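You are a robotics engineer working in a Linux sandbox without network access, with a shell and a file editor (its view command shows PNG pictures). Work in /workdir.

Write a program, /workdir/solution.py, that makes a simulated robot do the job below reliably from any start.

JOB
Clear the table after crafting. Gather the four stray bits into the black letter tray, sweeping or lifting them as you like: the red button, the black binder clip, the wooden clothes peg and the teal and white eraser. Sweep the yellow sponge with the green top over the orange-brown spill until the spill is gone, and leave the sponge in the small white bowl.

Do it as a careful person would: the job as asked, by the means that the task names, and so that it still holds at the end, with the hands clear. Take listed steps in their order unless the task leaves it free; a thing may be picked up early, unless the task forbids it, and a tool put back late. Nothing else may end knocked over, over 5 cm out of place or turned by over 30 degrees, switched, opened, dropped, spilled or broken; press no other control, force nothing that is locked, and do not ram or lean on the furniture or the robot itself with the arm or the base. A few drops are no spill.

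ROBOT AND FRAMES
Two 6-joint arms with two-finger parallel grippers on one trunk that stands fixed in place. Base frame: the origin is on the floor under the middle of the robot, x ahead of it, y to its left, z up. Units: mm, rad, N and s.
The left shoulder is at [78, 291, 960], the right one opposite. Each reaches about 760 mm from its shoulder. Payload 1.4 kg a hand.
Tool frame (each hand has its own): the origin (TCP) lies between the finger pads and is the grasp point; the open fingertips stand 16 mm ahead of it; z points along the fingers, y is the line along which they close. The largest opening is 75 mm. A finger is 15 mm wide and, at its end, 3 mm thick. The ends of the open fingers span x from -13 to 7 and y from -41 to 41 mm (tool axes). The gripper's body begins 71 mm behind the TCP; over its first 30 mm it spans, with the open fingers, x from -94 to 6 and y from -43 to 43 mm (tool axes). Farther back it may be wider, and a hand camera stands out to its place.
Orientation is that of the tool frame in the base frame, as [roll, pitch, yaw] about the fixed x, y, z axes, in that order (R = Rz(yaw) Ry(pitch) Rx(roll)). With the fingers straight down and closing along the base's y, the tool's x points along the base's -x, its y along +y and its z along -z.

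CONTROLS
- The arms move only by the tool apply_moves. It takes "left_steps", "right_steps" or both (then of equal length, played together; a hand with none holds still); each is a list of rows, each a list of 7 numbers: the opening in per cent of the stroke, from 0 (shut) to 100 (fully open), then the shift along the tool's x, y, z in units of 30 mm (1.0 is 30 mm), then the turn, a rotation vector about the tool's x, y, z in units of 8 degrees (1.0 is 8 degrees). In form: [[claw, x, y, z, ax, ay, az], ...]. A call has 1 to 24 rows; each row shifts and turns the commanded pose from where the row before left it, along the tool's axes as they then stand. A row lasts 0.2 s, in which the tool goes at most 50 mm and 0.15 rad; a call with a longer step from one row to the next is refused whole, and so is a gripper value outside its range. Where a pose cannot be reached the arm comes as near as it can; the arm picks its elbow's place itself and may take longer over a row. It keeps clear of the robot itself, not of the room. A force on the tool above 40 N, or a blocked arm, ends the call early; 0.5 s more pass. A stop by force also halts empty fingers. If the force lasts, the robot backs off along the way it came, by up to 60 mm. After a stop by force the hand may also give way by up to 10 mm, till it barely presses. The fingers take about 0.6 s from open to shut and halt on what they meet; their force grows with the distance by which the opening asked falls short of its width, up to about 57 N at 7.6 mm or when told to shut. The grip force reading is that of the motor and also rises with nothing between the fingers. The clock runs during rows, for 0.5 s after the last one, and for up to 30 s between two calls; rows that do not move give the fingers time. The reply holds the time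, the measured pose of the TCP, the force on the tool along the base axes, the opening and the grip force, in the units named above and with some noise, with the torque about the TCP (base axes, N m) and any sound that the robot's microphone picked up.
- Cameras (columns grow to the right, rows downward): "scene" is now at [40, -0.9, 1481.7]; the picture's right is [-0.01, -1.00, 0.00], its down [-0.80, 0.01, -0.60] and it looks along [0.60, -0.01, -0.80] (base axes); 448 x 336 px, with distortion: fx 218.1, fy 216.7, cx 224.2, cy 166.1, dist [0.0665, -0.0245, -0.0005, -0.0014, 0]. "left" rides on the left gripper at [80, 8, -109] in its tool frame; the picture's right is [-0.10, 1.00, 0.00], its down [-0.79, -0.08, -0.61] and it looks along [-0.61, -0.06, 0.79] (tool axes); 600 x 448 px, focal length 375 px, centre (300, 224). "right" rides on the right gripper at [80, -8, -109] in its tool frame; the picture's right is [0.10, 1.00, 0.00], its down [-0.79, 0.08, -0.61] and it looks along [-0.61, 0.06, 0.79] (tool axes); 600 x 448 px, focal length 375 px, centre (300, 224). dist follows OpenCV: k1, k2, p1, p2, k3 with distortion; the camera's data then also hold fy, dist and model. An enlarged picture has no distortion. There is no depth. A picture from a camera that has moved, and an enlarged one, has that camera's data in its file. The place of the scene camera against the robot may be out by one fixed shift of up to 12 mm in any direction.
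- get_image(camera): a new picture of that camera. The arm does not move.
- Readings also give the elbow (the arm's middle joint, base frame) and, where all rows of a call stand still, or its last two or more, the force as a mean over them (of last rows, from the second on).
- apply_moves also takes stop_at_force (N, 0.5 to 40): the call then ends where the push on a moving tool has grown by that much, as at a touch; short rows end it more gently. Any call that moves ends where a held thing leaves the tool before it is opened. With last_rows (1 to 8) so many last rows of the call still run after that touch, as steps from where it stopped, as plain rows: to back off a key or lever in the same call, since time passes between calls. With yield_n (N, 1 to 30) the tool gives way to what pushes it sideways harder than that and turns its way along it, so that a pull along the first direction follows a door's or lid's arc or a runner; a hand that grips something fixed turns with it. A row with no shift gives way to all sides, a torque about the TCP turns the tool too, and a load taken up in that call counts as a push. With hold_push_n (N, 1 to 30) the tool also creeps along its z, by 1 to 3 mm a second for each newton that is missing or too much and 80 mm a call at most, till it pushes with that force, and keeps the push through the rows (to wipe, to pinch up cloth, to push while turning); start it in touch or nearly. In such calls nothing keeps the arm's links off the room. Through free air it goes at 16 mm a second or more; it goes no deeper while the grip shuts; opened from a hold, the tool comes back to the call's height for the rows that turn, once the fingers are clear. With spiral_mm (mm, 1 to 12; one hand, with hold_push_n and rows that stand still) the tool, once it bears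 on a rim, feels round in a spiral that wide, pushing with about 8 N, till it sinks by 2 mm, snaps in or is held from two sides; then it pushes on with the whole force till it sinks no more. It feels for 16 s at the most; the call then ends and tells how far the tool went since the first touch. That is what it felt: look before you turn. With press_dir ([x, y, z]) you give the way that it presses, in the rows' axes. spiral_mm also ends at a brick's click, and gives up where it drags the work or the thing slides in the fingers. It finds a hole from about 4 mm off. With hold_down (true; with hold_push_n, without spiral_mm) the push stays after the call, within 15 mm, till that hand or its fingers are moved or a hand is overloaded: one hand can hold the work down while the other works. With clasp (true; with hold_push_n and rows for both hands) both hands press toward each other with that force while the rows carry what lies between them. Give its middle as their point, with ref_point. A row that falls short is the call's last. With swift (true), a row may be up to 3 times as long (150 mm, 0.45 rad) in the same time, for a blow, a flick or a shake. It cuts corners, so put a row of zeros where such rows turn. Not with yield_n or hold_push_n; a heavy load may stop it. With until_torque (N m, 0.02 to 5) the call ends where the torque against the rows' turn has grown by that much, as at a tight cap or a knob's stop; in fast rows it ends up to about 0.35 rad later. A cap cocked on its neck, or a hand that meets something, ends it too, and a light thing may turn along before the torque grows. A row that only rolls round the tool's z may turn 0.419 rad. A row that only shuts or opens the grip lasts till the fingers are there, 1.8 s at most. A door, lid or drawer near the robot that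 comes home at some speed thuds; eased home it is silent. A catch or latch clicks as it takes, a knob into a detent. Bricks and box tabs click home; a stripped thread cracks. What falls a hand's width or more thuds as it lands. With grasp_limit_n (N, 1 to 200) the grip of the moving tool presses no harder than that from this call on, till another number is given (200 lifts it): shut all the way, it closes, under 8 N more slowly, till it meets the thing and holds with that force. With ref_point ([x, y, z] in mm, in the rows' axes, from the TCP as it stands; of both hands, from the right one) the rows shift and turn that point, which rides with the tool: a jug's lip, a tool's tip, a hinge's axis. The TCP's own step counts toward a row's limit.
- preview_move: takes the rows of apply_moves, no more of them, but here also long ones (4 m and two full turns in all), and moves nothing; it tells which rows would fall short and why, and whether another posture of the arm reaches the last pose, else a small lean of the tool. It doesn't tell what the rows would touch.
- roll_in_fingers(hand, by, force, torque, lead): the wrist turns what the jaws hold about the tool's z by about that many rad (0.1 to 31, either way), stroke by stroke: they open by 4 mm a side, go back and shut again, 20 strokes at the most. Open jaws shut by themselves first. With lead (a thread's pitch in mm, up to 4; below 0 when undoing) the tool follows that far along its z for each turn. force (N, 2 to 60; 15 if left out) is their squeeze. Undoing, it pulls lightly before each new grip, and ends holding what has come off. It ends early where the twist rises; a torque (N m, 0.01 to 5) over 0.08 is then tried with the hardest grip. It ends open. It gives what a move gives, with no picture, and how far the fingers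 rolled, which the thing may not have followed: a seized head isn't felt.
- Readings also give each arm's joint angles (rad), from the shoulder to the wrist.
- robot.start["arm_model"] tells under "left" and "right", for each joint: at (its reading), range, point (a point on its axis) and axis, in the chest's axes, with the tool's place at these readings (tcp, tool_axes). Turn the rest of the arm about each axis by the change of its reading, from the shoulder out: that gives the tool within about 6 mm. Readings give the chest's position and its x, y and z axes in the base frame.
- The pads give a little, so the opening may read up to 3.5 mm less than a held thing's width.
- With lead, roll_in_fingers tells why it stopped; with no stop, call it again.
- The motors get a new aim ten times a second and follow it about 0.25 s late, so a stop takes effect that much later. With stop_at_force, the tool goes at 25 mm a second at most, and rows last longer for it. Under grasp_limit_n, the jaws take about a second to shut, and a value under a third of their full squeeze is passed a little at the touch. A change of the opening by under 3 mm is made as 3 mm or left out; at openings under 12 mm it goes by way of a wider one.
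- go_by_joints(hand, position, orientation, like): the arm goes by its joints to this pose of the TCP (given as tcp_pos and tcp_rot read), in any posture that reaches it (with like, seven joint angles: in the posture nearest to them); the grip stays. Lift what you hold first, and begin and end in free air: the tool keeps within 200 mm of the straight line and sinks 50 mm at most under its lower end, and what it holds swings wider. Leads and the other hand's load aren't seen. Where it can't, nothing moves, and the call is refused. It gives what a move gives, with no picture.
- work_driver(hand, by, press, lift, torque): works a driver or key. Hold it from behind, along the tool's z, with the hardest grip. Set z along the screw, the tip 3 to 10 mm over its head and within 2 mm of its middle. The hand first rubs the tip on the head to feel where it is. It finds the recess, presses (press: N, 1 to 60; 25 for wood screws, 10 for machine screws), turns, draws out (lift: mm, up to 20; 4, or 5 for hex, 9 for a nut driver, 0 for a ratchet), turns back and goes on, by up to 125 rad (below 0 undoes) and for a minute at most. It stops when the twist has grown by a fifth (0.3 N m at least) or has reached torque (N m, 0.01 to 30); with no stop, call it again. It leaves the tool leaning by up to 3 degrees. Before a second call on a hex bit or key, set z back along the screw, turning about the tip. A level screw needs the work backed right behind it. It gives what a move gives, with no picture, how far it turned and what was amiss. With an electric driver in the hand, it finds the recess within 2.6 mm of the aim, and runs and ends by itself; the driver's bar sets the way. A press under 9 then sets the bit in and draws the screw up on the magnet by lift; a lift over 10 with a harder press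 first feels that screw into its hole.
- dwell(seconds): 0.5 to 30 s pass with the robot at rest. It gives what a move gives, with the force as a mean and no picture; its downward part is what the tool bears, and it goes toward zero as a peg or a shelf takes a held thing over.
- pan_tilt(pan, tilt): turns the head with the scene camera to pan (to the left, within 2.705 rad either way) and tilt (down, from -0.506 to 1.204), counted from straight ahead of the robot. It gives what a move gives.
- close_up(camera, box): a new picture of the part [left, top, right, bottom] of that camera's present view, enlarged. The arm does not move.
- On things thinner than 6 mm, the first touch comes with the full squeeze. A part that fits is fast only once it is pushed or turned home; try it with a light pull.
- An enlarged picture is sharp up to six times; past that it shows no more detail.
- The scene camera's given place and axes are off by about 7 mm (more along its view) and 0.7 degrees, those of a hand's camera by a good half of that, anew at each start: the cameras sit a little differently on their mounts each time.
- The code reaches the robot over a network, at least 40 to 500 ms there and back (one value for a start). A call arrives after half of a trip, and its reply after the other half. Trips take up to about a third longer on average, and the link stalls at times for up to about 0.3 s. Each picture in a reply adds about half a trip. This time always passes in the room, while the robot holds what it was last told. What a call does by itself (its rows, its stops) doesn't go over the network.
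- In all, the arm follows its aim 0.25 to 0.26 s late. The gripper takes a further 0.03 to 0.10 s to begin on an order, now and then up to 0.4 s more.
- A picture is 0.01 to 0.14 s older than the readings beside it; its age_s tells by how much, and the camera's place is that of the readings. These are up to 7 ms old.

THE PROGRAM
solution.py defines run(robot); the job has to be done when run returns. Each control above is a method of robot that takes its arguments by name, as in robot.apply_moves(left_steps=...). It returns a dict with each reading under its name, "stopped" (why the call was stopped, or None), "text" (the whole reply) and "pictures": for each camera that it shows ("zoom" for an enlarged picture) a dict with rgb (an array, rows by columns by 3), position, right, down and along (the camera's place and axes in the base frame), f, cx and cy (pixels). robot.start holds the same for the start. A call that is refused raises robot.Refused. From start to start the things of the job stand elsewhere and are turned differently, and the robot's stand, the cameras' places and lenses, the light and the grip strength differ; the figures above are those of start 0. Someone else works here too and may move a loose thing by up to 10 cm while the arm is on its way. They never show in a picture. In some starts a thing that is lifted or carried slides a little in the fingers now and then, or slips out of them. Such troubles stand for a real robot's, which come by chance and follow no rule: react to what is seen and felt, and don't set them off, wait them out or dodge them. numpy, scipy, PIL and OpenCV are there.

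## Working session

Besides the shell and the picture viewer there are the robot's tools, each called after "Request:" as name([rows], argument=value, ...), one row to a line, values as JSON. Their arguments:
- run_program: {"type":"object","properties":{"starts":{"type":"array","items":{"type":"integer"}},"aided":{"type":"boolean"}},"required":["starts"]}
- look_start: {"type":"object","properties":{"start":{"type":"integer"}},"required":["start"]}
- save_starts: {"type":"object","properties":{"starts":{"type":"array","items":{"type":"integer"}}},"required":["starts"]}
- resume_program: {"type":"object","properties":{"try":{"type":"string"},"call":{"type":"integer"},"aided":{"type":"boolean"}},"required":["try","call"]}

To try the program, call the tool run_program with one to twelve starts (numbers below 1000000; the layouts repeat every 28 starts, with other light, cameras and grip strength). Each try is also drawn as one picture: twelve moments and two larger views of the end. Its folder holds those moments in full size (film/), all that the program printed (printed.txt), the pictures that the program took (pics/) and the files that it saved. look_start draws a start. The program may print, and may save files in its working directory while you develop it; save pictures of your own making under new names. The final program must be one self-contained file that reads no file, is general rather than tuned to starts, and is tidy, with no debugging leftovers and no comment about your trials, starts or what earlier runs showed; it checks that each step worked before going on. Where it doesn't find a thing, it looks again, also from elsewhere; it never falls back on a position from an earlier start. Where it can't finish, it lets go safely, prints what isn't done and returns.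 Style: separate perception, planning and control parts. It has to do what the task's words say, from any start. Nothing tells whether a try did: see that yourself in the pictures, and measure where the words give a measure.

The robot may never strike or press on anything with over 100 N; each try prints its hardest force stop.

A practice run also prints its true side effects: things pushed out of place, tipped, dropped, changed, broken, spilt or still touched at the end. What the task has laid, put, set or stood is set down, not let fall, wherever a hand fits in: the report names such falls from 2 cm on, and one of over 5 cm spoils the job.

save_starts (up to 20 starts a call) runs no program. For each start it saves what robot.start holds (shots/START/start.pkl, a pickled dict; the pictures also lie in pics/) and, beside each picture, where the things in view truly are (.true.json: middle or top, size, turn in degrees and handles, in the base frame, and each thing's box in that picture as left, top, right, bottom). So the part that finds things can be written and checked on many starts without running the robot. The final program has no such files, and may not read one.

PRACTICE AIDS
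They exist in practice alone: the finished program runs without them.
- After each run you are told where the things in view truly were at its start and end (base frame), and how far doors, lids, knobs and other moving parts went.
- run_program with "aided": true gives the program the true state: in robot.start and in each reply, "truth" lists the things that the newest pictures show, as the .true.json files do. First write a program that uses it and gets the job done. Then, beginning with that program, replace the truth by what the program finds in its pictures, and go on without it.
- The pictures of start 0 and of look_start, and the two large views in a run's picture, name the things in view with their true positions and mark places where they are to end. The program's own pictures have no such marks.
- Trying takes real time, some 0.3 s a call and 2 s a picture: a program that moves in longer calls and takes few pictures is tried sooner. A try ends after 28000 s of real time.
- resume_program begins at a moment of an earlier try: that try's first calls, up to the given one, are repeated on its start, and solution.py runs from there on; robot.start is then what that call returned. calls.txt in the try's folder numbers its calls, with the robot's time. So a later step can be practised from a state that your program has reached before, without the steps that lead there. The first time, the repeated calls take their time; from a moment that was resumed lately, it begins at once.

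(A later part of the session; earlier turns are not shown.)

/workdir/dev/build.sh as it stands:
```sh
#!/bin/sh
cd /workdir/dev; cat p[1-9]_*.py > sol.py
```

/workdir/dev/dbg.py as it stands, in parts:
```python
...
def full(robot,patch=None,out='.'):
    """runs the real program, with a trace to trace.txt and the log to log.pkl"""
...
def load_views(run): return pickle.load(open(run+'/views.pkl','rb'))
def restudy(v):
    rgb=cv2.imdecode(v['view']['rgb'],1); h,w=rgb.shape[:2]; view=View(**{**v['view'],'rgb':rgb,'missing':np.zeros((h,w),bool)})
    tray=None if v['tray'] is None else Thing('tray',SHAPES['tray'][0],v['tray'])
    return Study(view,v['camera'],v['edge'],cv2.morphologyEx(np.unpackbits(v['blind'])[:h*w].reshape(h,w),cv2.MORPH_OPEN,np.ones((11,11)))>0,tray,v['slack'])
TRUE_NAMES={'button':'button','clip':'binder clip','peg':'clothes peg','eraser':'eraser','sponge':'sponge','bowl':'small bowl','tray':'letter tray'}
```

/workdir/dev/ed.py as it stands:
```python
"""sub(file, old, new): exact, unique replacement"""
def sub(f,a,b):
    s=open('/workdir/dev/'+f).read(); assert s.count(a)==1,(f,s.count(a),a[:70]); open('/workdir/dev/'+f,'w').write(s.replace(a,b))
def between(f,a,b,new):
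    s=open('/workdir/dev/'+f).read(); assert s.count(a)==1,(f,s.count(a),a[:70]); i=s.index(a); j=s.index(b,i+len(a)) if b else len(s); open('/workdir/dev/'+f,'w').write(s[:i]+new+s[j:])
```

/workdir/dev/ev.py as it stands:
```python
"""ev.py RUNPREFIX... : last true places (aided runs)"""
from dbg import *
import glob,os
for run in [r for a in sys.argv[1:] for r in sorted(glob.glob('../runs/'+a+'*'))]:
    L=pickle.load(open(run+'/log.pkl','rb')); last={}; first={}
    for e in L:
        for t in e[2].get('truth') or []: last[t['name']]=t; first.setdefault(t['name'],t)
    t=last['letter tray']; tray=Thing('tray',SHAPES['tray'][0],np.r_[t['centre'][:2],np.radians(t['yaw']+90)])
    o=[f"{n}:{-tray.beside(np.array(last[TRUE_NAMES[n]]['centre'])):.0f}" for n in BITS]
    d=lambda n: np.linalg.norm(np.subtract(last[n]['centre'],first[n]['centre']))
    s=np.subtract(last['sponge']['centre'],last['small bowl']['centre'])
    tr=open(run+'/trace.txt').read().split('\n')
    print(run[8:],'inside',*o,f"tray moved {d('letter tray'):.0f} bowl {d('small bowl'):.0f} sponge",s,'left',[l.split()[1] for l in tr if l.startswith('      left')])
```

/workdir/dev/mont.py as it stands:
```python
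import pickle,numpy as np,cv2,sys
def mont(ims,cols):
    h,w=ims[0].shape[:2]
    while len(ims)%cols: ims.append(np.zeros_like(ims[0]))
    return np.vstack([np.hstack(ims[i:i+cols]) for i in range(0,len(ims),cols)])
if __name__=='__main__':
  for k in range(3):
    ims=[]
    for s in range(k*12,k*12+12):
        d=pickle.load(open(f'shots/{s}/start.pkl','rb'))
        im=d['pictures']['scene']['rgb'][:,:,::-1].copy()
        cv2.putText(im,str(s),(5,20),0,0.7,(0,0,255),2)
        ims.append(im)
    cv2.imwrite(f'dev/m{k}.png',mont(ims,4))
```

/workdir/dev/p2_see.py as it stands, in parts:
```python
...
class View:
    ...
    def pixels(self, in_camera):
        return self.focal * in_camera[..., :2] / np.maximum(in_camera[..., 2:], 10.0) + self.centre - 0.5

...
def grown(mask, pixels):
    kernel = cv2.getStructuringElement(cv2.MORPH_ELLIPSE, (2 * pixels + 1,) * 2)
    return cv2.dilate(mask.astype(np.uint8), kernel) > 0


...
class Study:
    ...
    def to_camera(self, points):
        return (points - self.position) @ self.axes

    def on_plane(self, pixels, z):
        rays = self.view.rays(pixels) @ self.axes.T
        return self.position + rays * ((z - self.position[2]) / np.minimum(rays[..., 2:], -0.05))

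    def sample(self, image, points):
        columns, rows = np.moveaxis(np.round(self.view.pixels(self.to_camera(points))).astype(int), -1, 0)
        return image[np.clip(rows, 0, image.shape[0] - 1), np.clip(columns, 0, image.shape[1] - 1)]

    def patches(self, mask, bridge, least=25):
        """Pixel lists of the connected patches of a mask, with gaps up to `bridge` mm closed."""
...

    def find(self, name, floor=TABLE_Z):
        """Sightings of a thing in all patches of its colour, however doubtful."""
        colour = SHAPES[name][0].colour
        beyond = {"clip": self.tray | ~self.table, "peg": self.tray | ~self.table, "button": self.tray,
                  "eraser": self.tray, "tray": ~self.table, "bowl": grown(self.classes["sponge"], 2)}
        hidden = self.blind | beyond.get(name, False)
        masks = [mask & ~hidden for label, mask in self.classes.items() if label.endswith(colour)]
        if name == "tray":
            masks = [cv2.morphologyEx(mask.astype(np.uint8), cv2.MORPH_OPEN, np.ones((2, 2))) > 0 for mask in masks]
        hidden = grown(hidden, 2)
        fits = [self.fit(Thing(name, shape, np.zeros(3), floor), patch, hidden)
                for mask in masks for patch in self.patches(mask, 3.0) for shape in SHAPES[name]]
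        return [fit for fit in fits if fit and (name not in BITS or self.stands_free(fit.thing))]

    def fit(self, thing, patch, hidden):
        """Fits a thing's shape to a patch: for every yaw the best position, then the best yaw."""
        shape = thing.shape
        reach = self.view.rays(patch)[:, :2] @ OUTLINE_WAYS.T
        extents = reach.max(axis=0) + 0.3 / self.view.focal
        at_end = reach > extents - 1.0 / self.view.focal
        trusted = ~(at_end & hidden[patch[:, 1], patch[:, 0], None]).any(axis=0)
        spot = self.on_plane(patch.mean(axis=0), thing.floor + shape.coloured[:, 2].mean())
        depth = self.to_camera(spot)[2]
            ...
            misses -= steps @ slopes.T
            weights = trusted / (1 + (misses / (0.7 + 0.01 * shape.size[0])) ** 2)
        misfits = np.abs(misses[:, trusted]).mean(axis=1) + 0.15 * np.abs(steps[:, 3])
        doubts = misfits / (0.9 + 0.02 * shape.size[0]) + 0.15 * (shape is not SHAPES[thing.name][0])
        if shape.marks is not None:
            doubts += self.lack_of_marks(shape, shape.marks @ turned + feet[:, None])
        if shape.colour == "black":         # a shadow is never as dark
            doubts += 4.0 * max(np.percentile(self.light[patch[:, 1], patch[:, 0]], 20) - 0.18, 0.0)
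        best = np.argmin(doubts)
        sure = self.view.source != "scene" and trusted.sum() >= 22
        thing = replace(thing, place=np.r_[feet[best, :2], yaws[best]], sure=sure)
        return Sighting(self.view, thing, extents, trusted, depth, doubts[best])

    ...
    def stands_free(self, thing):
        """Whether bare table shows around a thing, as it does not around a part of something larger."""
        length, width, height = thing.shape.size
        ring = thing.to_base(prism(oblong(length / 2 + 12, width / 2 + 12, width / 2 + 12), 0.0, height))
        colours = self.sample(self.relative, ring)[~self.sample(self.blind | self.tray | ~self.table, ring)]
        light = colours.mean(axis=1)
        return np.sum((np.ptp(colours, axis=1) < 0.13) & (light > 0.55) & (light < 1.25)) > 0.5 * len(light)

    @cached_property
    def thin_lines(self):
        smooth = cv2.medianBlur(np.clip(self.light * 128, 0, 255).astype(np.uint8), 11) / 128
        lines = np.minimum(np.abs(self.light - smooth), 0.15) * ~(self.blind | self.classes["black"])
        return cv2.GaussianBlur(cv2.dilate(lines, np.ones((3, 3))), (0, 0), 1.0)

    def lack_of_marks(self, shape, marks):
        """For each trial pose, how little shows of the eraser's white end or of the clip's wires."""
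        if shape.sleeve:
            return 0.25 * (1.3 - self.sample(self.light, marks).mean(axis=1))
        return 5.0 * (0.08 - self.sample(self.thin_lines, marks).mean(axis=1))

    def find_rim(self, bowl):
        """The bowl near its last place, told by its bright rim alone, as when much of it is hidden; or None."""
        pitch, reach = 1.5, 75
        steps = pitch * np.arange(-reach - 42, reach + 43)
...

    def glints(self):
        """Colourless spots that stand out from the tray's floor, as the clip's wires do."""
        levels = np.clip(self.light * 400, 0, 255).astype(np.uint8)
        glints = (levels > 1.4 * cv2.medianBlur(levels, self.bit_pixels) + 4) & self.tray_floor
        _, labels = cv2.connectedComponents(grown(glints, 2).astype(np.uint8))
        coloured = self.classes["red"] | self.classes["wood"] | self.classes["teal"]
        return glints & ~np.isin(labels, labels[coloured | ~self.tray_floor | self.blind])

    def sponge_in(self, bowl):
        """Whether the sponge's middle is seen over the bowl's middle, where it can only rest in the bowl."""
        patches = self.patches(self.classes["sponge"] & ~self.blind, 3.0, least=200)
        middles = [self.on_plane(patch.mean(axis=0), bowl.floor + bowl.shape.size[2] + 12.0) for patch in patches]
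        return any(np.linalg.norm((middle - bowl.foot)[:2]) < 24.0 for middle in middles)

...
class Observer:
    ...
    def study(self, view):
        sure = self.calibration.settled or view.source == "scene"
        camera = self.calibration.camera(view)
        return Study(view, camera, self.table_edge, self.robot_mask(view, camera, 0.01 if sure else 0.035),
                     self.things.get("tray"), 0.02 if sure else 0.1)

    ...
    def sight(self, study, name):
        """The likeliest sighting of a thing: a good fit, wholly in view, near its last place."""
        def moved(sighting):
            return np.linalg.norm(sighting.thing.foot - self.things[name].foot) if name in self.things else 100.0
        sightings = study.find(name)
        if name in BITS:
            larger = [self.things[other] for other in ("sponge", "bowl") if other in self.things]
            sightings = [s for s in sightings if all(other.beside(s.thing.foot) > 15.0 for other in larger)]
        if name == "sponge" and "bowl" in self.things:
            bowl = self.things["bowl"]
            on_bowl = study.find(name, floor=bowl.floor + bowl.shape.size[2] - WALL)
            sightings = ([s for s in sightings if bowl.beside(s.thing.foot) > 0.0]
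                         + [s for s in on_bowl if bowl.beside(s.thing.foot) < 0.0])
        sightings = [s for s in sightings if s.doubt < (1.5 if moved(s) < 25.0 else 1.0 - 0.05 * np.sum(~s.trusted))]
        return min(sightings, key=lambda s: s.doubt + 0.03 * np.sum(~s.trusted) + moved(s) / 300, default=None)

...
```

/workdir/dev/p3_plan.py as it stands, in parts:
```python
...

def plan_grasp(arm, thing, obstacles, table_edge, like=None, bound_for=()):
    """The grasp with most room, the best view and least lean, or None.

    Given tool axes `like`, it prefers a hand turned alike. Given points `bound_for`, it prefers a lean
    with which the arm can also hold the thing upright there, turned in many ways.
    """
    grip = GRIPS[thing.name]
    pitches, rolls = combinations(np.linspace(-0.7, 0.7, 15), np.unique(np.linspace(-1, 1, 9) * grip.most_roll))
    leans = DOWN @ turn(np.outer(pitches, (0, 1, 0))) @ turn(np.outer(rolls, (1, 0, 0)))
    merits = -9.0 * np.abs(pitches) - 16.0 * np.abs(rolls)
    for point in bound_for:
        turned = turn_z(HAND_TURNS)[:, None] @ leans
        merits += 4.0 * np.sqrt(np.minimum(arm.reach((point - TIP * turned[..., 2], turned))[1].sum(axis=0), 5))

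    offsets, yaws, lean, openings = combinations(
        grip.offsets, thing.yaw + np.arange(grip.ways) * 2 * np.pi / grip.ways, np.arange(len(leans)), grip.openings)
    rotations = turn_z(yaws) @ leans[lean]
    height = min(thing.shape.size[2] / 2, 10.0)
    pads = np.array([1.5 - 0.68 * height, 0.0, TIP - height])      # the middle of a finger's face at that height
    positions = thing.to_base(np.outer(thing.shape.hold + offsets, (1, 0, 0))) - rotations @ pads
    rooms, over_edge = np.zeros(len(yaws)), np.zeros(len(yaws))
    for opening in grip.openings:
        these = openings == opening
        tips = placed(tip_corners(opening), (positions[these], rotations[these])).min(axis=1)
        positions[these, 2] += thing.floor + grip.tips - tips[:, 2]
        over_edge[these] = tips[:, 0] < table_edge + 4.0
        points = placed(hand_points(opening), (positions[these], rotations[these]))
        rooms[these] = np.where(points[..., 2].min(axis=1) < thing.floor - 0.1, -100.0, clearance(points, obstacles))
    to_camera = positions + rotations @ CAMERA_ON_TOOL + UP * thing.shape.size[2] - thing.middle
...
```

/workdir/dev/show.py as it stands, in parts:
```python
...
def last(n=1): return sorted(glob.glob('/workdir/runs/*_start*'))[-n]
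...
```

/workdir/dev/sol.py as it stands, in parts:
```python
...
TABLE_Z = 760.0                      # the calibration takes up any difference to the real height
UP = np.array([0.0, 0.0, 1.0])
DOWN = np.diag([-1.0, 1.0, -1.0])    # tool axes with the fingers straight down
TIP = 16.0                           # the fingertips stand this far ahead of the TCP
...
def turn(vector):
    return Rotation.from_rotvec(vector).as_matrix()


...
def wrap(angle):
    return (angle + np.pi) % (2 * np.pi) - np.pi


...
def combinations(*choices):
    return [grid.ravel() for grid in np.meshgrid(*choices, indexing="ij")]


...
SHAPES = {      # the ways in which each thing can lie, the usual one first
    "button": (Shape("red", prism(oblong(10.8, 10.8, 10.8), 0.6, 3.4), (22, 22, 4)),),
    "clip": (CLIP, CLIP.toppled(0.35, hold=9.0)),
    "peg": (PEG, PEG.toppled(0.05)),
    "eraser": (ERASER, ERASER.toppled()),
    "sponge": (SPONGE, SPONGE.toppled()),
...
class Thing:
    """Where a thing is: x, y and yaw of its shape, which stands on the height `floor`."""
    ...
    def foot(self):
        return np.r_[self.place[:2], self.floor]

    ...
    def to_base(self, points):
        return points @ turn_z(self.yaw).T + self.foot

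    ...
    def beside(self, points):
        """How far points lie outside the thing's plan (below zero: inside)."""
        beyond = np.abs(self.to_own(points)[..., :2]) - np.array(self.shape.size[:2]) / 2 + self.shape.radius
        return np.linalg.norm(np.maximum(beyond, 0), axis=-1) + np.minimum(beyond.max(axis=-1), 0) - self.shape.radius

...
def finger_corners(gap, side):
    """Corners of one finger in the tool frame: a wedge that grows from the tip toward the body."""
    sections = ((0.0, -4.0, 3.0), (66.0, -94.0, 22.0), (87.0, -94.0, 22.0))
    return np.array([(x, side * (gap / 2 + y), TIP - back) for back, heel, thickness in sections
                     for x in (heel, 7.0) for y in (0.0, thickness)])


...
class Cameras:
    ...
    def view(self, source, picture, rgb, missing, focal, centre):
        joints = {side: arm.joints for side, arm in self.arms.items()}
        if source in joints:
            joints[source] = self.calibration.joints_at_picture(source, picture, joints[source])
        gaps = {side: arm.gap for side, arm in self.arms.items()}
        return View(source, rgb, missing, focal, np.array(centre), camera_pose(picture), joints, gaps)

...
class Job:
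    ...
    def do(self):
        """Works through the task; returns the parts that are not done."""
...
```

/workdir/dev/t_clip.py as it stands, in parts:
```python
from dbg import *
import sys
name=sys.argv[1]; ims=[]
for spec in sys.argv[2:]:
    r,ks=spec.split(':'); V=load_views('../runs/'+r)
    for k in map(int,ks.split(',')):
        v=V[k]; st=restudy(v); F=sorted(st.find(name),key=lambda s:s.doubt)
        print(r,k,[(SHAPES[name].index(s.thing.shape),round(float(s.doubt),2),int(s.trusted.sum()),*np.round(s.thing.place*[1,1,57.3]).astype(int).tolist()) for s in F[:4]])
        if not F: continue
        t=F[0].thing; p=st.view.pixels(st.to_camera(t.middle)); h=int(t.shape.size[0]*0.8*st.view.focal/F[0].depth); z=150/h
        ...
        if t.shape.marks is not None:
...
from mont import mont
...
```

View /workdir/dev/v1.png

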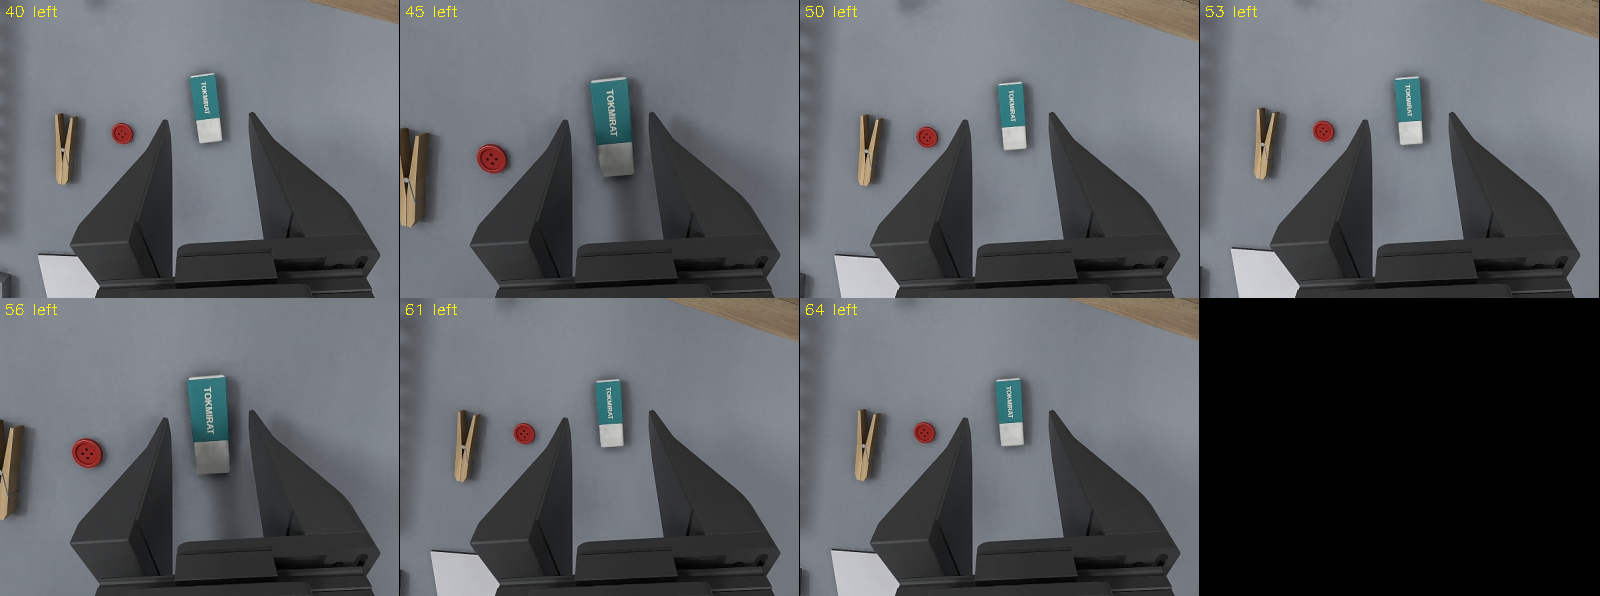

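View /workdir/dev/v.png

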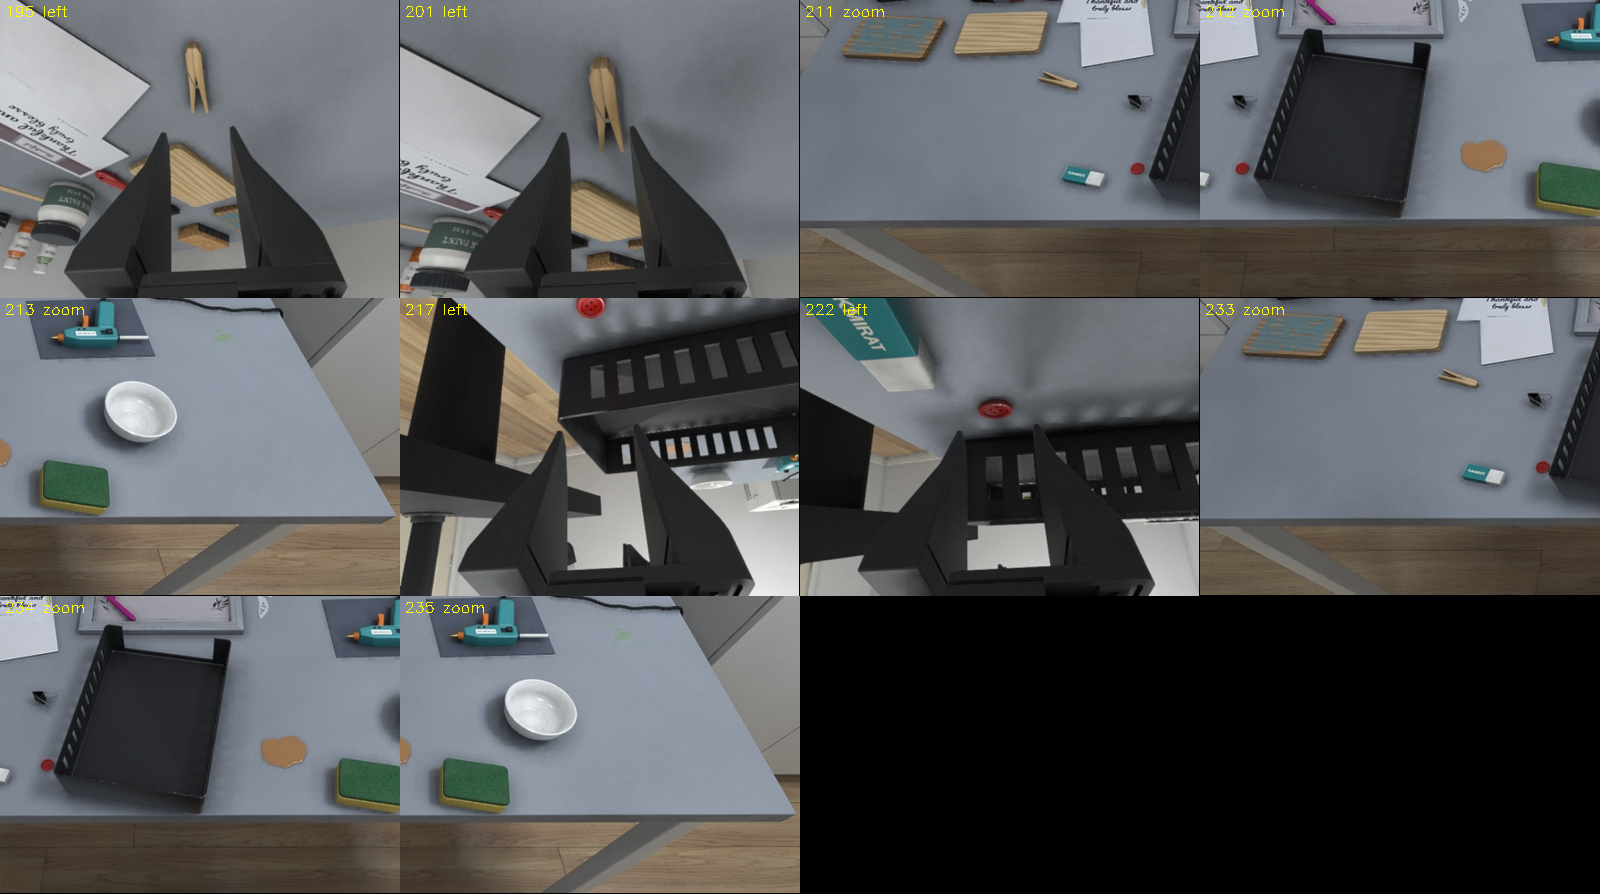

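```bash
cd /workdir/dev; python - <<'E'
from ed import *
sub('p3_plan.py','''    height = min(thing.shape.size[2] / 2, 10.0)
    pads = np.array([1.5 - 0.68 * height, 0.0, TIP - height])      # the middle of a finger's face at that height
    positions = thing.to_base(np.outer(thing.shape.hold + offsets, (1, 0, 0))) - rotations @ pads
''','''    pads = pad_middles(leans, min(thing.shape.size[2], 17.0))[lean]
    positions = thing.to_base(np.outer(thing.shape.hold + offsets, (1, 0, 0))) - (rotations @ pads[..., None])[..., 0]
''')
sub('p3_plan.py','''def plan_grasp(''','''def pad_middles(leans, height):
    """For each lean of the hand, the middle of that part of a finger's face which meets a thing of this height."""
    x, back = combinations(np.arange(-40.0, 7.5, 1.0), np.arange(0.0, 25.0, 0.5))
    face = np.c_[x, np.zeros_like(x), TIP - back][x >= finger_corners(0.0, 1)[0, 0] - back * 90.0 / 66.0]
    heights = leans[:, 2] @ face.T
    meets = heights < heights.min(axis=1, keepdims=True) + height
    return meets @ face / meets.sum(axis=1, keepdims=True)


def plan_grasp(''')
sub('p3_plan.py','''    x, back = combinations(np.arange(-40.0, 7.5, 1.0), np.arange(0.0, 25.0, 0.5))
    face = np.c_[x, np.zeros_like(x), TIP - back][x >= finger_corners(0.0, 1)[0, 0] - back * 90.0 / 66.0]
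''','''    tip, root = finger_corners(0.0, 1)[:8:2].reshape(2, 2, 3)
    face = np.concatenate([np.linspace(heel, edge, round(edge[0] - heel[0]))
                           for heel, edge in np.linspace(tip, root, 130)[:50]])
''')
between('p2_see.py','''    def glints(self):''','''    def sponge_in(''','''    def glints(self):
        """Colourless spots that stand out from the tray's floor, as the clip's wires do."""
        glints = (self.contrast > 1.4) & self.tray_floor
        _, labels = cv2.connectedComponents(grown(glints, 2).astype(np.uint8))
        coloured = self.classes["red"] | self.classes["wood"] | self.classes["teal"]
        return glints & ~np.isin(labels, labels[coloured | ~self.tray_floor | self.blind])

''')
sub('p2_see.py','''    @cached_property
    def thin_lines(self):''','''    @cached_property
    def contrast(self):
        """Brightness against the surroundings, which is the same in light and in shadow."""
        levels = np.clip(self.light * 200, 0, 255).astype(np.uint8)
        return self.light * 200 / (cv2.medianBlur(levels, min(self.bit_pixels, 151)) + 2.0)

    @cached_property
    def thin_lines(self):''')
sub('p2_see.py','''return 0.25 * (1.3 - self.sample(self.light, marks).mean(axis=1))''','''return 0.4 * (1.3 - np.minimum(self.sample(self.contrast, marks), 1.5).mean(axis=1))''')
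sub('p2_see.py','''    def find(self, name, floor=TABLE_Z):
        """Sightings of a thing in all patches of its colour, however doubtful."""''','''    def find(self, name, known, floor=TABLE_Z):
        """Sightings of a thing in all patches of its colour, however doubtful; `known` is where it was, or None."""''')
sub('p2_see.py','''np.zeros(3), floor), patch, hidden)''','''np.zeros(3), floor), patch, hidden, known)''')
sub('p2_see.py','''def fit(self, thing, patch, hidden):''','''def fit(self, thing, patch, hidden, known):''')
sub('p2_see.py','''        best = np.argmin(doubts)
        sure''','''        if known is not None and known.sure and known.beside(spot) < 5.0:
            doubts += 0.25 * ((np.cos(yaws - known.yaw) < 0.0) | (shape is not known.shape))
        best = np.argmin(doubts)
        sure''')
sub('p2_see.py','''        def moved(sighting):
            return np.linalg.norm(sighting.thing.foot - self.things[name].foot) if name in self.things else 100.0
        sightings = study.find(name)
''','''        known = self.things.get(name)

        def moved(sighting):
            return 100.0 if known is None else np.linalg.norm(sighting.thing.foot - known.foot)

        sightings = study.find(name, known)
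''')
sub('p2_see.py','''study.find(name, floor=''','''study.find(name, known, floor=''')
E
sh build.sh; sed -i 's/st.find(name)/st.find(name,None)/' t_clip.py; cat t_reg.py; python - <<'E'
from dbg import *
for p in (-.7,-.35,0,.35,.7): print(p,[pad_middles((DOWN@turn([0,p,0]))[None],h)[0] for h in (4,10,17)])
E
python t_clip.py eraser 024_start8:37,40,45,56,61
```

```text
"""t_reg.py name run... : false sightings (doubt<1.5) and true ones over saved views"""
from dbg import *
import glob,os
names=sys.argv[1].split(','); runs=[r for a in sys.argv[2:] for r in sorted(glob.glob('../runs/'+a+'*')) if os.path.exists(r+'/views.pkl')]
G={n:[] for n in names}
for run in runs:
    try: V=load_views(run)
    except Exception as e: print(run,'unreadable'); continue
    last={}; seen=0
    for k,v in V.items():
        for t in v['truth'] or []: last[t['name']]=t
        if v['tray'] is None: continue
        if v['view']['source']=='scene':
            key=tuple(np.round(np.concatenate([last[TRUE_NAMES[n]]['centre'] for n in names if TRUE_NAMES[n] in last]+[[len(v['blind'])]])))
            if key==seen: continue
            seen=key
        st=restudy(v); tray=Thing('tray',SHAPES['tray'][0],v['tray'])
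        for n in names:
            t=last.get(TRUE_NAMES[n])
            if t is None: continue
            c=np.array(t['centre']); F=[s for s in st.find(n) if s.doubt<1.5]; tol=25 if v['slack']<.05 else 45
            good=[s for s in F if np.linalg.norm(s.thing.foot[:2]-c[:2])<tol]
            dark=lambda s: float(np.percentile(st.light[st.view.hull_mask(st.to_camera(s.thing.corners_seen_from(st.position)))],20))
            if c[2]>800 and n!='sponge': continue
            bad=[s for s in F if not any(s is g for g in good) and s.doubt<1.1-0.05*(24-s.trusted.sum())]
            if bad:
                s=min(bad,key=lambda s:s.doubt); print('FALSE',run[8:],k,v['view']['source'],n,s.thing.place[:2].round(),round(s.doubt,2),s.trusted.sum(),'dark',round(dark(s),2),'true',c[:2],'alsogood' if good else '')
            p=st.view.pixels(st.to_camera(c)); h,w=st.blind.shape
            vis=30<p[0]<w-30 and 30<p[1]<h-30 and not st.sample(grown(st.blind|st.tray,3),c)
            if good: s=min(good,key=lambda s:s.doubt); G[n].append((s.doubt,dark(s),v['view']['source']=='scene'))
            elif vis: print('MISS',run[8:],k,v['view']['source'],n,c,t.get('tilt'),'beside tray',round(float(tray.beside(c))))
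for n,g in G.items():
    g=np.array(g)
    for sc in (0,1):
        h=g[g[:,2]==sc]; print(n,'scene' if sc else 'hand',len(h),'doubt pct',np.round(np.percentile(h[:,0],[50,90,98,100]),2).tolist(),'dark',np.round(np.percentile(h[:,1],[50,90,98,100]),2).tolist())
-0.7 [array([ 5.2,  0. , 14.3]), array([ 2.4,  0. , 11.5]), array([0.3, 0. , 7.5])]
-0.35 [array([ 3.3,  0. , 14.7]), array([ 0.7,  0. , 11.8]), array([-1.5,  0. ,  8. ])]
0 [array([ 0.2,  0. , 14.1]), array([-2.3,  0. , 10.5]), array([-5.3,  0. ,  6. ])]
0.35 [array([-4.2,  0. , 13.2]), array([-8.3,  0. ,  7.7]), array([-10.7,   0. ,   2.8])]
0.7 [array([-22.2,   0. ,   1.3]), array([-15.7,   0. ,   2.7]), array([-11.6,   0. ,   2.1])]
024_start8 37 [(0, 0.43, 24, 390, 346, 20), (1, 1.33, 24, 387, 342, 11)]
024_start8 40 [(0, -0.01, 24, 387, 343, 21), (1, 1.1, 24, 386, 344, 24)]
024_start8 45 [(0, 0.12, 24, 387, 345, 23), (1, 1.22, 24, 384, 347, 33)]
024_start8 56 [(0, 0.12, 24, 387, 345, 23), (1, 1.24, 24, 385, 346, 32)]
024_start8 61 [(0, 0.0, 24, 387, 344, 23), (1, 1.06, 24, 386, 344, 26)]
```

```bash
cd /workdir/dev; python - <<'E'
from ed import *
sub('p3_plan.py','''    tip, root = finger_corners(0.0, 1)[:8:2].reshape(2, 2, 3)
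    face = np.concatenate([np.linspace(heel, edge, round(edge[0] - heel[0]))
                           for heel, edge in np.linspace(tip, root, 130)[:50]])
''','''    face = np.array([(x, 0.0, TIP - back) for back in np.arange(0.0, 25.0, 0.5) for x in np.arange(-4.0 - back, 7.0)])
''')
E
sh build.sh; sed -i 's/st.find(n)/st.find(n,None)/' t_reg.py; python - <<'E'
from dbg import *
for p in (-.7,-.35,0,.35,.6): print(p,[pad_middles((DOWN@turn([0,p,0]))[None],h)[0] for h in (4,10,17)])
E
cat > t_flip.py <<'E'
"""end flips of eraser / clip / peg against truth"""
from dbg import *
import glob,collections
names=sys.argv[1].split(',')
for run in [r for a in sys.argv[2:] for r in sorted(glob.glob('../runs/'+a+'*'))]:
    V=load_views(run); last={}; out=collections.defaultdict(list); seen=0
    for k,v in V.items():
        for t in v['truth'] or []: last[t['name']]=t
        if v['tray'] is None: continue
        if v['view']['source']=='scene':
            key=tuple(np.round(np.concatenate([last[TRUE_NAMES[n]]['centre'] for n in names if TRUE_NAMES[n] in last]+[[len(v['blind'])]])))
            if key==seen: continue
            seen=key
        if v['view']['source']=='right': continue
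        st=restudy(v)
        for n in names:
            t=last.get(TRUE_NAMES[n])
            if t is None or t['centre'][2]>780: continue
            F=[s for s in st.find(n,None) if s.doubt<1.5 and np.linalg.norm(s.thing.foot[:2]-t['centre'][:2])<45]
            if F:
                s=min(F,key=lambda s:s.doubt+0.03*np.sum(~s.trusted)); d=abs(np.degrees(wrap(s.thing.yaw-np.radians(t['yaw']))))
                out[n].append((k,v['view']['source'][0],round(d),int(s.trusted.sum()),SHAPES[n].index(s.thing.shape),t.get('tilt')))
    for n,o in out.items(): print(run[8:],n,len(o),[x for x in o if x[2]>20 and (x[5] or 0)<30 and x[3]>=20][:12],flush=True)
E
python t_flip.py eraser 019 020 024
```

```text
-0.7 [array([ 4.3,  0. , 14.2]), array([ 1.8,  0. , 11.3]), array([0. , 0. , 7.3])]
-0.35 [array([ 2.5,  0. , 14.6]), array([ 0.5,  0. , 11.7]), array([-1.3,  0. ,  7.9])]
0 [array([ 0.2,  0. , 14.1]), array([-1.5,  0. , 10.7]), array([-3.6,  0. ,  6.5])]
0.35 [array([-2.6,  0. , 13.8]), array([-4.5,  0. ,  9.3]), array([-7.2,  0. ,  3.9])]
0.6 [array([-7.2,  0. , 10.7]), array([-9.2,  0. ,  5.1]), array([-7.5,  0. ,  2.8])]
019_start12 eraser 7 []
019_start18 eraser 9 []
019_start26 eraser 24 []
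020_start18 eraser 10 []
020_start19 eraser 11 []
020_start2 eraser 7 []
020_start26 eraser 7 []
024_start23 eraser 31 []
024_start8 eraser 52 []
```

```bash
cd /workdir/dev; cat > ../solution.py <<'E'
import sys; sys.path.insert(0,'/workdir/dev')
import dbg
def run(robot): dbg.full(robot)
E
python t_flip.py peg,clip 020 023 024
```

```text
020_start18 peg 10 []
020_start18 clip 10 []
020_start19 peg 11 []
020_start19 clip 8 []
020_start2 peg 10 []
020_start2 clip 11 []
020_start26 peg 11 []
020_start26 clip 9 []
023_start9 peg 40 []
023_start9 clip 48 []
024_start23 peg 37 []
024_start23 clip 21 []
024_start8 peg 62 []
024_start8 clip 15 []
```

Request:
run_program(starts=[8,1,3,4,5,6,11,13], aided=true)

```text
start 8: the program ran to its end; ended at 522 s after 321 calls; force stops 0; side effects: none; picture: runs/025_start8/film.png
truly, at the start (base frame, mm): button middle [440.0, 264.0, 762.0], turned -119.0 degrees; letter tray middle [440.0, 0.0, 792.0], turned -90.0 degrees; binder clip middle [305.0, 222.0, 772.0], turned -45.0 degrees; clothes peg middle [470.0, 207.0, 765.0], turned 2.0 degrees; eraser middle [396.0, 339.0, 766.0], turned 21.0 degrees; sponge middle [398.0, -421.0, 776.0]; small bowl middle [537.0, -287.0, 783.0], turned 85.0 degrees; binder clip jaw middle [317.0, 225.0, 772.0], turned to -0.0 degrees (shut 0.0, open 40.0); clothes peg jaw middle [475.0, 215.0, 765.0], turned to -0.0 degrees (shut 0.0, open 22.0)
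truly, at the end (base frame, mm): button middle [429.0, 17.0, 766.0], turned -118.0 degrees; letter tray middle [440.0, 0.0, 792.0], turned -90.0 degrees; clothes peg middle [511.0, 38.0, 769.0], turned -135.0 degrees; eraser middle [447.0, -45.0, 770.0], turned 65.0 degrees; sponge middle [536.0, -289.0, 821.0]; small bowl middle [537.0, -287.0, 783.0], turned 85.0 degrees
truly, parts that move: binder clip jaw turns from 0 (shut) to 40 (open) degrees: -0 at the start, -0 to 13 on the way, -0 at the end; clothes peg jaw turns from 0 (shut) to 22 (open) degrees: -0 at the start, -0 to -0 on the way, -0 at the end; glue gun switch slides from 0 (shut) to 8 (open) mm: 0 at the start, 0 to 0 on the way, 0 at the end; glue gun trigger slides from 0 (shut) to 12 (open) mm: -0 at the start, -0 to -0 on the way, -0 at the end; loaded glue stick slides from 0 (shut) to 50 (open) mm: 0 at the start, 0 to 0 on the way, 0 at the end

start 1: the program ran to its end; ended at 496 s after 321 calls; force stops 0; side effects: none; picture: runs/025_start1/film.png
truly, at the start (base frame, mm): button middle [503.0, 125.0, 762.0], turned 96.0 degrees; letter tray middle [477.0, -76.0, 792.0], turned -90.0 degrees; binder clip middle [455.0, 271.0, 772.0], turned 126.0 degrees; clothes peg middle [536.0, 102.0, 765.0], turned 3.0 degrees; eraser middle [375.0, 239.0, 766.0], turned 131.0 degrees; sponge middle [393.0, -370.0, 776.0]; small bowl middle [537.0, -395.0, 783.0], turned 80.0 degrees; binder clip jaw middle [443.0, 269.0, 772.0], turned to -0.0 degrees (shut 0.0, open 40.0)
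truly, at the end (base frame, mm): letter tray middle [477.0, -76.0, 792.0], turned -90.0 degrees; binder clip middle [385.0, -8.0, 776.0], turned 125.0 degrees; clothes peg middle [442.0, -47.0, 769.0], turned 17.0 degrees; eraser middle [384.0, -98.0, 770.0], turned -123.0 degrees; sponge middle [540.0, -398.0, 820.0]; small bowl middle [537.0, -395.0, 783.0], turned 80.0 degrees
truly, parts that move: binder clip jaw turns from 0 (shut) to 40 (open) degrees: -0 at the start, -0 to 17.8 on the way, -0 at the end; clothes peg jaw turns from 0 (shut) to 22 (open) degrees: -0 at the start, -0 to -0 on the way, -0 at the end; glue gun switch slides from 0 (shut) to 8 (open) mm: 0 at the start, 0 to 0 on the way, 0 at the end; loaded glue stick slides from 0 (shut) to 50 (open) mm: 0 at the start, 0 to 0 on the way, 0 at the end; glue gun trigger slides from 0 (shut) to 12 (open) mm: -0 at the start, -0 to -0 on the way, -0 at the end

start 3: the program ran to its end; ended at 568 s after 320 calls; force stops 0; side effects: none; picture: runs/025_start3/film.png
truly, at the start (base frame, mm): button middle [488.0, 140.0, 762.0], turned 65.0 degrees; letter tray middle [490.0, 0.0, 792.0], turned -90.0 degrees; binder clip middle [356.0, 204.0, 772.0], turned -46.0 degrees; eraser middle [447.0, 297.0, 766.0], turned 166.0 degrees; sponge middle [454.0, -443.0, 776.0]; small bowl middle [574.0, -391.0, 783.0], turned -165.0 degrees; binder clip jaw middle [368.0, 207.0, 772.0], turned to -0.0 degrees (shut 0.0, open 40.0)
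truly, at the end (base frame, mm): letter tray middle [490.0, 0.0, 792.0], turned -90.0 degrees; clothes peg middle [524.0, -19.0, 769.0], turned -164.0 degrees; eraser middle [402.0, -24.0, 770.0], turned -135.0 degrees; sponge middle [571.0, -390.0, 821.0]; small bowl middle [574.0, -391.0, 783.0], turned -165.0 degrees
truly, parts that move: binder clip jaw turns from 0 (shut) to 40 (open) degrees: -0 at the start, -0 to 12.7 on the way, -0 at the end; clothes peg jaw turns from 0 (shut) to 22 (open) degrees: -0 at the start, -0 to -0 on the way, -0 at the end; glue gun switch slides from 0 (shut) to 8 (open) mm: 0 at the start, 0 to 0 on the way, 0 at the end; loaded glue stick slides from 0 (shut) to 50 (open) mm: 0 at the start, 0 to 0 on the way, 0 at the end; glue gun trigger slides from 0 (shut) to 12 (open) mm: -0 at the start, -0 to -0 on the way, -0 at the end

start 4: the program ran to its end; ended at 527 s after 311 calls; force stops 0; side effects: none; picture: runs/025_start4/film.png
truly, at the start (base frame, mm): button middle [498.0, 246.0, 762.0], turned 41.0 degrees; letter tray middle [520.0, 30.0, 792.0], turned -92.0 degrees; clothes peg middle [646.0, 210.0, 765.0], turned -32.0 degrees; eraser middle [547.0, 307.0, 766.0], turned -97.0 degrees; sponge middle [440.0, -371.0, 776.0]; small bowl middle [597.0, -365.0, 783.0], turned -173.0 degrees
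truly, at the end (base frame, mm): letter tray middle [519.0, 30.0, 792.0], turned -92.0 degrees; clothes peg middle [545.0, 41.0, 769.0], turned 27.0 degrees; eraser middle [505.0, 89.0, 770.0], turned -128.0 degrees; sponge middle [593.0, -365.0, 820.0]; small bowl middle [597.0, -365.0, 783.0], turned -173.0 degrees
truly, parts that move: clothes peg jaw turns from 0 (shut) to 22 (open) degrees: -0 at the start, -0 to -0 on the way, -0 at the end; binder clip jaw turns from 0 (shut) to 40 (open) degrees: -0 at the start, -0 to 13.4 on the way, -0 at the end; glue gun switch slides from 0 (shut) to 8 (open) mm: 0 at the start, 0 to 0 on the way, 0 at the end; loaded glue stick slides from 0 (shut) to 50 (open) mm: 0 at the start, 0 to 0 on the way, 0 at the end; glue gun trigger slides from 0 (shut) to 12 (open) mm: -0 at the start, -0 to -0 on the way, -0 at the end

start 5: the program ran to its end; ended at 1063 s after 574 calls; force stops 0; side effects: none; picture: runs/025_start5/film.png
truly, at the start (base frame, mm): button middle [424.0, 151.0, 762.0], turned -175.0 degrees; letter tray middle [518.0, -18.0, 792.0], turned -76.0 degrees; binder clip middle [535.0, 156.0, 772.0], turned 112.0 degrees; clothes peg middle [463.0, 202.0, 765.0], turned 159.0 degrees; eraser middle [483.0, 332.0, 766.0], turned -7.0 degrees; sponge middle [401.0, -465.0, 776.0]; small bowl middle [584.0, -386.0, 783.0], turned -172.0 degrees; clothes peg jaw middle [455.0, 196.0, 765.0], turned to -0.0 degrees (shut 0.0, open 22.0)
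truly, at the end (base frame, mm): button middle [444.0, -18.0, 766.0], turned 155.0 degrees; letter tray middle [518.0, -18.0, 792.0], turned -76.0 degrees; clothes peg middle [479.0, 12.0, 769.0], turned 174.0 degrees; eraser middle [532.0, 43.0, 770.0], turned -82.0 degrees; sponge middle [577.0, -382.0, 809.0]; small bowl middle [584.0, -386.0, 783.0], turned -172.0 degrees
truly, parts that move: clothes peg jaw turns from 0 (shut) to 22 (open) degrees: -0 at the start, -0 to -0 on the way, -0 at the end; binder clip jaw turns from 0 (shut) to 40 (open) degrees: -0 at the start, -0 to 9.9 on the way, -0 at the end; glue gun switch slides from 0 (shut) to 8 (open) mm: 0 at the start, 0 to 0 on the way, 0 at the end; loaded glue stick slides from 0 (shut) to 50 (open) mm: 0 at the start, 0 to 0 on the way, 0 at the end; glue gun trigger slides from 0 (shut) to 12 (open) mm: -0 at the start, -0 to -0 on the way, -0 at the end
[311] Setback: the sponge has not settled in the bowl.
[340] Setback: the sponge is nowhere to be seen.
[374] Setback: the sponge is not where it was seen.
[385] Setback: the sponge is not where it was seen.
[415] Setback: the sponge is nowhere to be seen.
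[444] Setback: the sponge is nowhere to be seen.
[478] Setback: the sponge is not where it was seen.
[507] Setback: the sponge is nowhere to be seen.
[537] Setback: the sponge is nowhere to be seen.
[570] Setback: the sponge is not where it was seen.
[574] Not done: the sponge is not in the bowl.

start 6: the program ran to its end; ended at 537 s after 323 calls; force stops 0; side effects: none; picture: runs/025_start6/film.png
truly, at the start (base frame, mm): button middle [376.0, 139.0, 762.0], turned 127.0 degrees; letter tray middle [501.0, -12.0, 792.0], turned -85.0 degrees; binder clip middle [386.0, 289.0, 772.0], turned 95.0 degrees; clothes peg middle [581.0, 146.0, 765.0], turned 163.0 degrees; eraser middle [471.0, 275.0, 766.0], turned 164.0 degrees; sponge middle [415.0, -376.0, 776.0]; small bowl middle [567.0, -432.0, 783.0], turned -46.0 degrees; binder clip jaw middle [375.0, 294.0, 772.0], turned to -0.0 degrees (shut 0.0, open 40.0); clothes peg jaw middle [574.0, 139.0, 765.0], turned to -0.0 degrees (shut 0.0, open 22.0)
truly, at the end (base frame, mm): button middle [437.0, -79.0, 766.0], turned -62.0 degrees; letter tray middle [502.0, -12.0, 792.0], turned -84.0 degrees; eraser middle [505.0, 50.0, 770.0], turned 58.0 degrees; sponge middle [573.0, -435.0, 810.0]; small bowl middle [567.0, -432.0, 783.0], turned -46.0 degrees
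truly, parts that move: binder clip jaw turns from 0 (shut) to 40 (open) degrees: -0 at the start, -0 to 13 on the way, -0 at the end; clothes peg jaw turns from 0 (shut) to 22 (open) degrees: -0 at the start, -0 to -0 on the way, -0 at the end; glue gun switch slides from 0 (shut) to 8 (open) mm: 0 at the start, 0 to 0 on the way, 0 at the end; loaded glue stick slides from 0 (shut) to 50 (open) mm: 0 at the start, 0 to 0 on the way, 0 at the end; glue gun trigger slides from 0 (shut) to 12 (open) mm: -0 at the start, -0 to -0 on the way, -0 at the end
[85] Setback: it has slipped from the fingers.

start 11: the program ran to its end; ended at 542 s after 341 calls; force stops 0; side effects: none; picture: runs/025_start11/film.png
truly, at the start (base frame, mm): button middle [360.0, 247.0, 762.0], turned -158.0 degrees; letter tray middle [452.0, -17.0, 792.0], turned 92.0 degrees; clothes peg middle [549.0, 179.0, 765.0], turned -122.0 degrees; eraser middle [385.0, 187.0, 766.0], turned 60.0 degrees; sponge middle [400.0, -421.0, 776.0]; small bowl middle [543.0, -440.0, 783.0], turned 96.0 degrees; binder clip jaw middle [467.0, 227.0, 772.0], turned to -0.0 degrees (shut 0.0, open 40.0); clothes peg jaw middle [554.0, 171.0, 765.0], turned to -0.0 degrees (shut 0.0, open 22.0)
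truly, at the end (base frame, mm): letter tray middle [452.0, -18.0, 792.0], turned 92.0 degrees; clothes peg middle [452.0, 31.0, 769.0], turned 178.0 degrees; eraser middle [399.0, -78.0, 770.0], turned 58.0 degrees; sponge middle [550.0, -441.0, 810.0]; small bowl middle [543.0, -440.0, 783.0], turned 96.0 degrees
truly, parts that move: binder clip jaw turns from 0 (shut) to 40 (open) degrees: -0 at the start, -0 to 16 on the way, -0 at the end; clothes peg jaw turns from 0 (shut) to 22 (open) degrees: -0 at the start, -0 to -0 on the way, -0 at the end; glue gun switch slides from 0 (shut) to 8 (open) mm: 0 at the start, 0 to 0 on the way, 0 at the end; loaded glue stick slides from 0 (shut) to 50 (open) mm: 0 at the start, 0 to 0 on the way, 0 at the end; glue gun trigger slides from 0 (shut) to 12 (open) mm: -0 at the start, -0 to -0 on the way, -0 at the end
[184] Setback: the tray does not stay in one place.

start 13: the program ran to its end; ended at 550 s after 338 calls; force stops 0; side effects: none; picture: runs/025_start13/film.png
truly, at the start (base frame, mm): letter tray middle [542.0, 3.0, 792.0], turned 102.0 degrees; binder clip middle [476.0, 233.0, 772.0], turned -140.0 degrees; clothes peg middle [606.0, 333.0, 765.0], turned -15.0 degrees; eraser middle [460.0, 304.0, 766.0], turned -131.0 degrees; sponge middle [532.0, -455.0, 776.0]; small bowl middle [649.0, -230.0, 783.0], turned -94.0 degrees; binder clip jaw middle [478.0, 221.0, 772.0], turned to -0.0 degrees (shut 0.0, open 40.0)
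truly, at the end (base frame, mm): button middle [468.0, -57.0, 766.0], turned -149.0 degrees; letter tray middle [541.0, 3.0, 792.0], turned 102.0 degrees; eraser middle [446.0, 21.0, 770.0], turned -132.0 degrees; sponge middle [658.0, -230.0, 809.0]; small bowl middle [649.0, -230.0, 783.0], turned -94.0 degrees
truly, parts that move: binder clip jaw turns from 0 (shut) to 40 (open) degrees: -0 at the start, -0 to 15.4 on the way, -0 at the end; clothes peg jaw turns from 0 (shut) to 22 (open) degrees: -0 at the start, -0 to -0 on the way, -0 at the end; glue gun switch slides from 0 (shut) to 8 (open) mm: 0 at the start, 0 to 0 on the way, 0 at the end; glue gun trigger slides from 0 (shut) to 12 (open) mm: -0 at the start, -0 to -0 on the way, -0 at the end; loaded glue stick slides from 0 (shut) to 50 (open) mm: 0 at the start, 0 to 0 on the way, 0 at the end
[99] Setback: the fingers have missed the button.
```

```bash
cd /workdir/dev; python ev.py 025; cat > t_bowl.py <<'E'
"""last survey: the bowl with the sponge"""
from dbg import *
from mont import mont
import glob
ims=[]
for run in [r for a in sys.argv[1:] for r in sorted(glob.glob('../runs/'+a+'*'))]:
    V=load_views(run); v=[x for x in V.values() if x['view']['source']=='scene'][-1]; st=restudy(v)
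    if 'bowl' not in v['things']: continue
    b=Thing('bowl',SHAPES['bowl'][0],v['things']['bowl']); p=st.view.pixels(st.to_camera(b.foot+UP*46)); z=2.2
    im=cv2.warpAffine(st.view.rgb,np.array([[z,0,150-z*p[0]],[0,z,150-z*p[1]]]),(300,300),flags=cv2.INTER_CUBIC)
    P=st.patches(st.classes['sponge']&~st.blind,3.,least=200); M=[st.on_plane(q.mean(axis=0),818.)-b.foot for q in P]
    print(run[8:],[m[:2].round() for m in M if np.linalg.norm(m[:2])<80],st.sponge_in(b)); cv2.putText(im,run[8:],(4,16),0,0.5,(255,255,0),1); ims.append(im)
cv2.imwrite('v.png',mont(ims,4)[...,::-1])
E
python t_bowl.py 025; sed -n '/put_in_bowl/,/^\[340/p' ../runs/025_start5/trace.txt | cut -c1-220
```

```text
025_start1 inside button:95 clip:42 peg:81 eraser:57 tray moved 0 bowl 0 sponge [ 3. -3. 37.] left ['0']
025_start11 inside button:107 clip:69 peg:61 eraser:52 tray moved 1 bowl 0 sponge [ 7. -1. 27.] left ['0']
025_start13 inside button:66 clip:65 peg:86 eraser:61 tray moved 1 bowl 0 sponge [ 9.  0. 26.] left ['0']
025_start3 inside button:46 clip:95 peg:91 eraser:62 tray moved 0 bowl 0 sponge [-3.  1. 38.] left ['0']
025_start4 inside button:65 clip:93 peg:98 eraser:52 tray moved 1 bowl 0 sponge [-4.  0. 37.] left ['0']
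025_start5 inside button:78 clip:86 peg:71 eraser:54 tray moved 0 bowl 0 sponge [-7.  4. 26.] left ['0']
025_start6 inside button:50 clip:64 peg:86 eraser:49 tray moved 1 bowl 0 sponge [ 6. -3. 27.] left ['0']
025_start8 inside button:93 clip:78 peg:72 eraser:65 tray moved 0 bowl 0 sponge [-1. -2. 38.] left ['0']
025_start1 [array([ 3., -4.])] True
025_start11 [array([2., 2.])] True
025_start13 [array([2., 3.])] True
025_start3 [array([-3.,  1.])] True
025_start4 [array([-6.,  0.])] True
025_start5 [array([-33.,  19.])] False
025_start6 [array([3., 0.])] True
025_start8 [array([-1., -3.])] True
[293] put_in_bowl []
  settle t=595.9 tipz 61.0 err(tool) [ 2.8 -0.9  2.9] rot [ 0.1  0.5 -0.2] F [-9.4, 1.3, -0.9] gap 46.6 grip 5.5 
  touch_down t=603.9 tipz 42.3  F [0.4, -0.2, 4.4] gap 46.6 grip 5.5 
  open_to t=605.2 tipz 37.8  F [-0.8, 0.3, 2.0] gap 74.4 grip 0.0 
[308] survey []
      {'tray': [518.0, -21.0], 'bowl': [586.0, -396.0]} in tray ['button', 'clip', 'peg', 'eraser'] False
[311] Setback: the sponge has not settled in the bowl.
  open_to t=616.7 tipz 192.5  F [-0.9, -2.9, -1.1] gap 74.9 grip 0.0 
[312] survey []
      {'tray': [518.0, -22.0], 'bowl': [586.0, -396.0]} in tray ['button', 'clip', 'peg', 'eraser'] False
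[315] use_sponge []
[315] search ['sponge']
[340] Setback: the sponge is nowhere to be seen.
```

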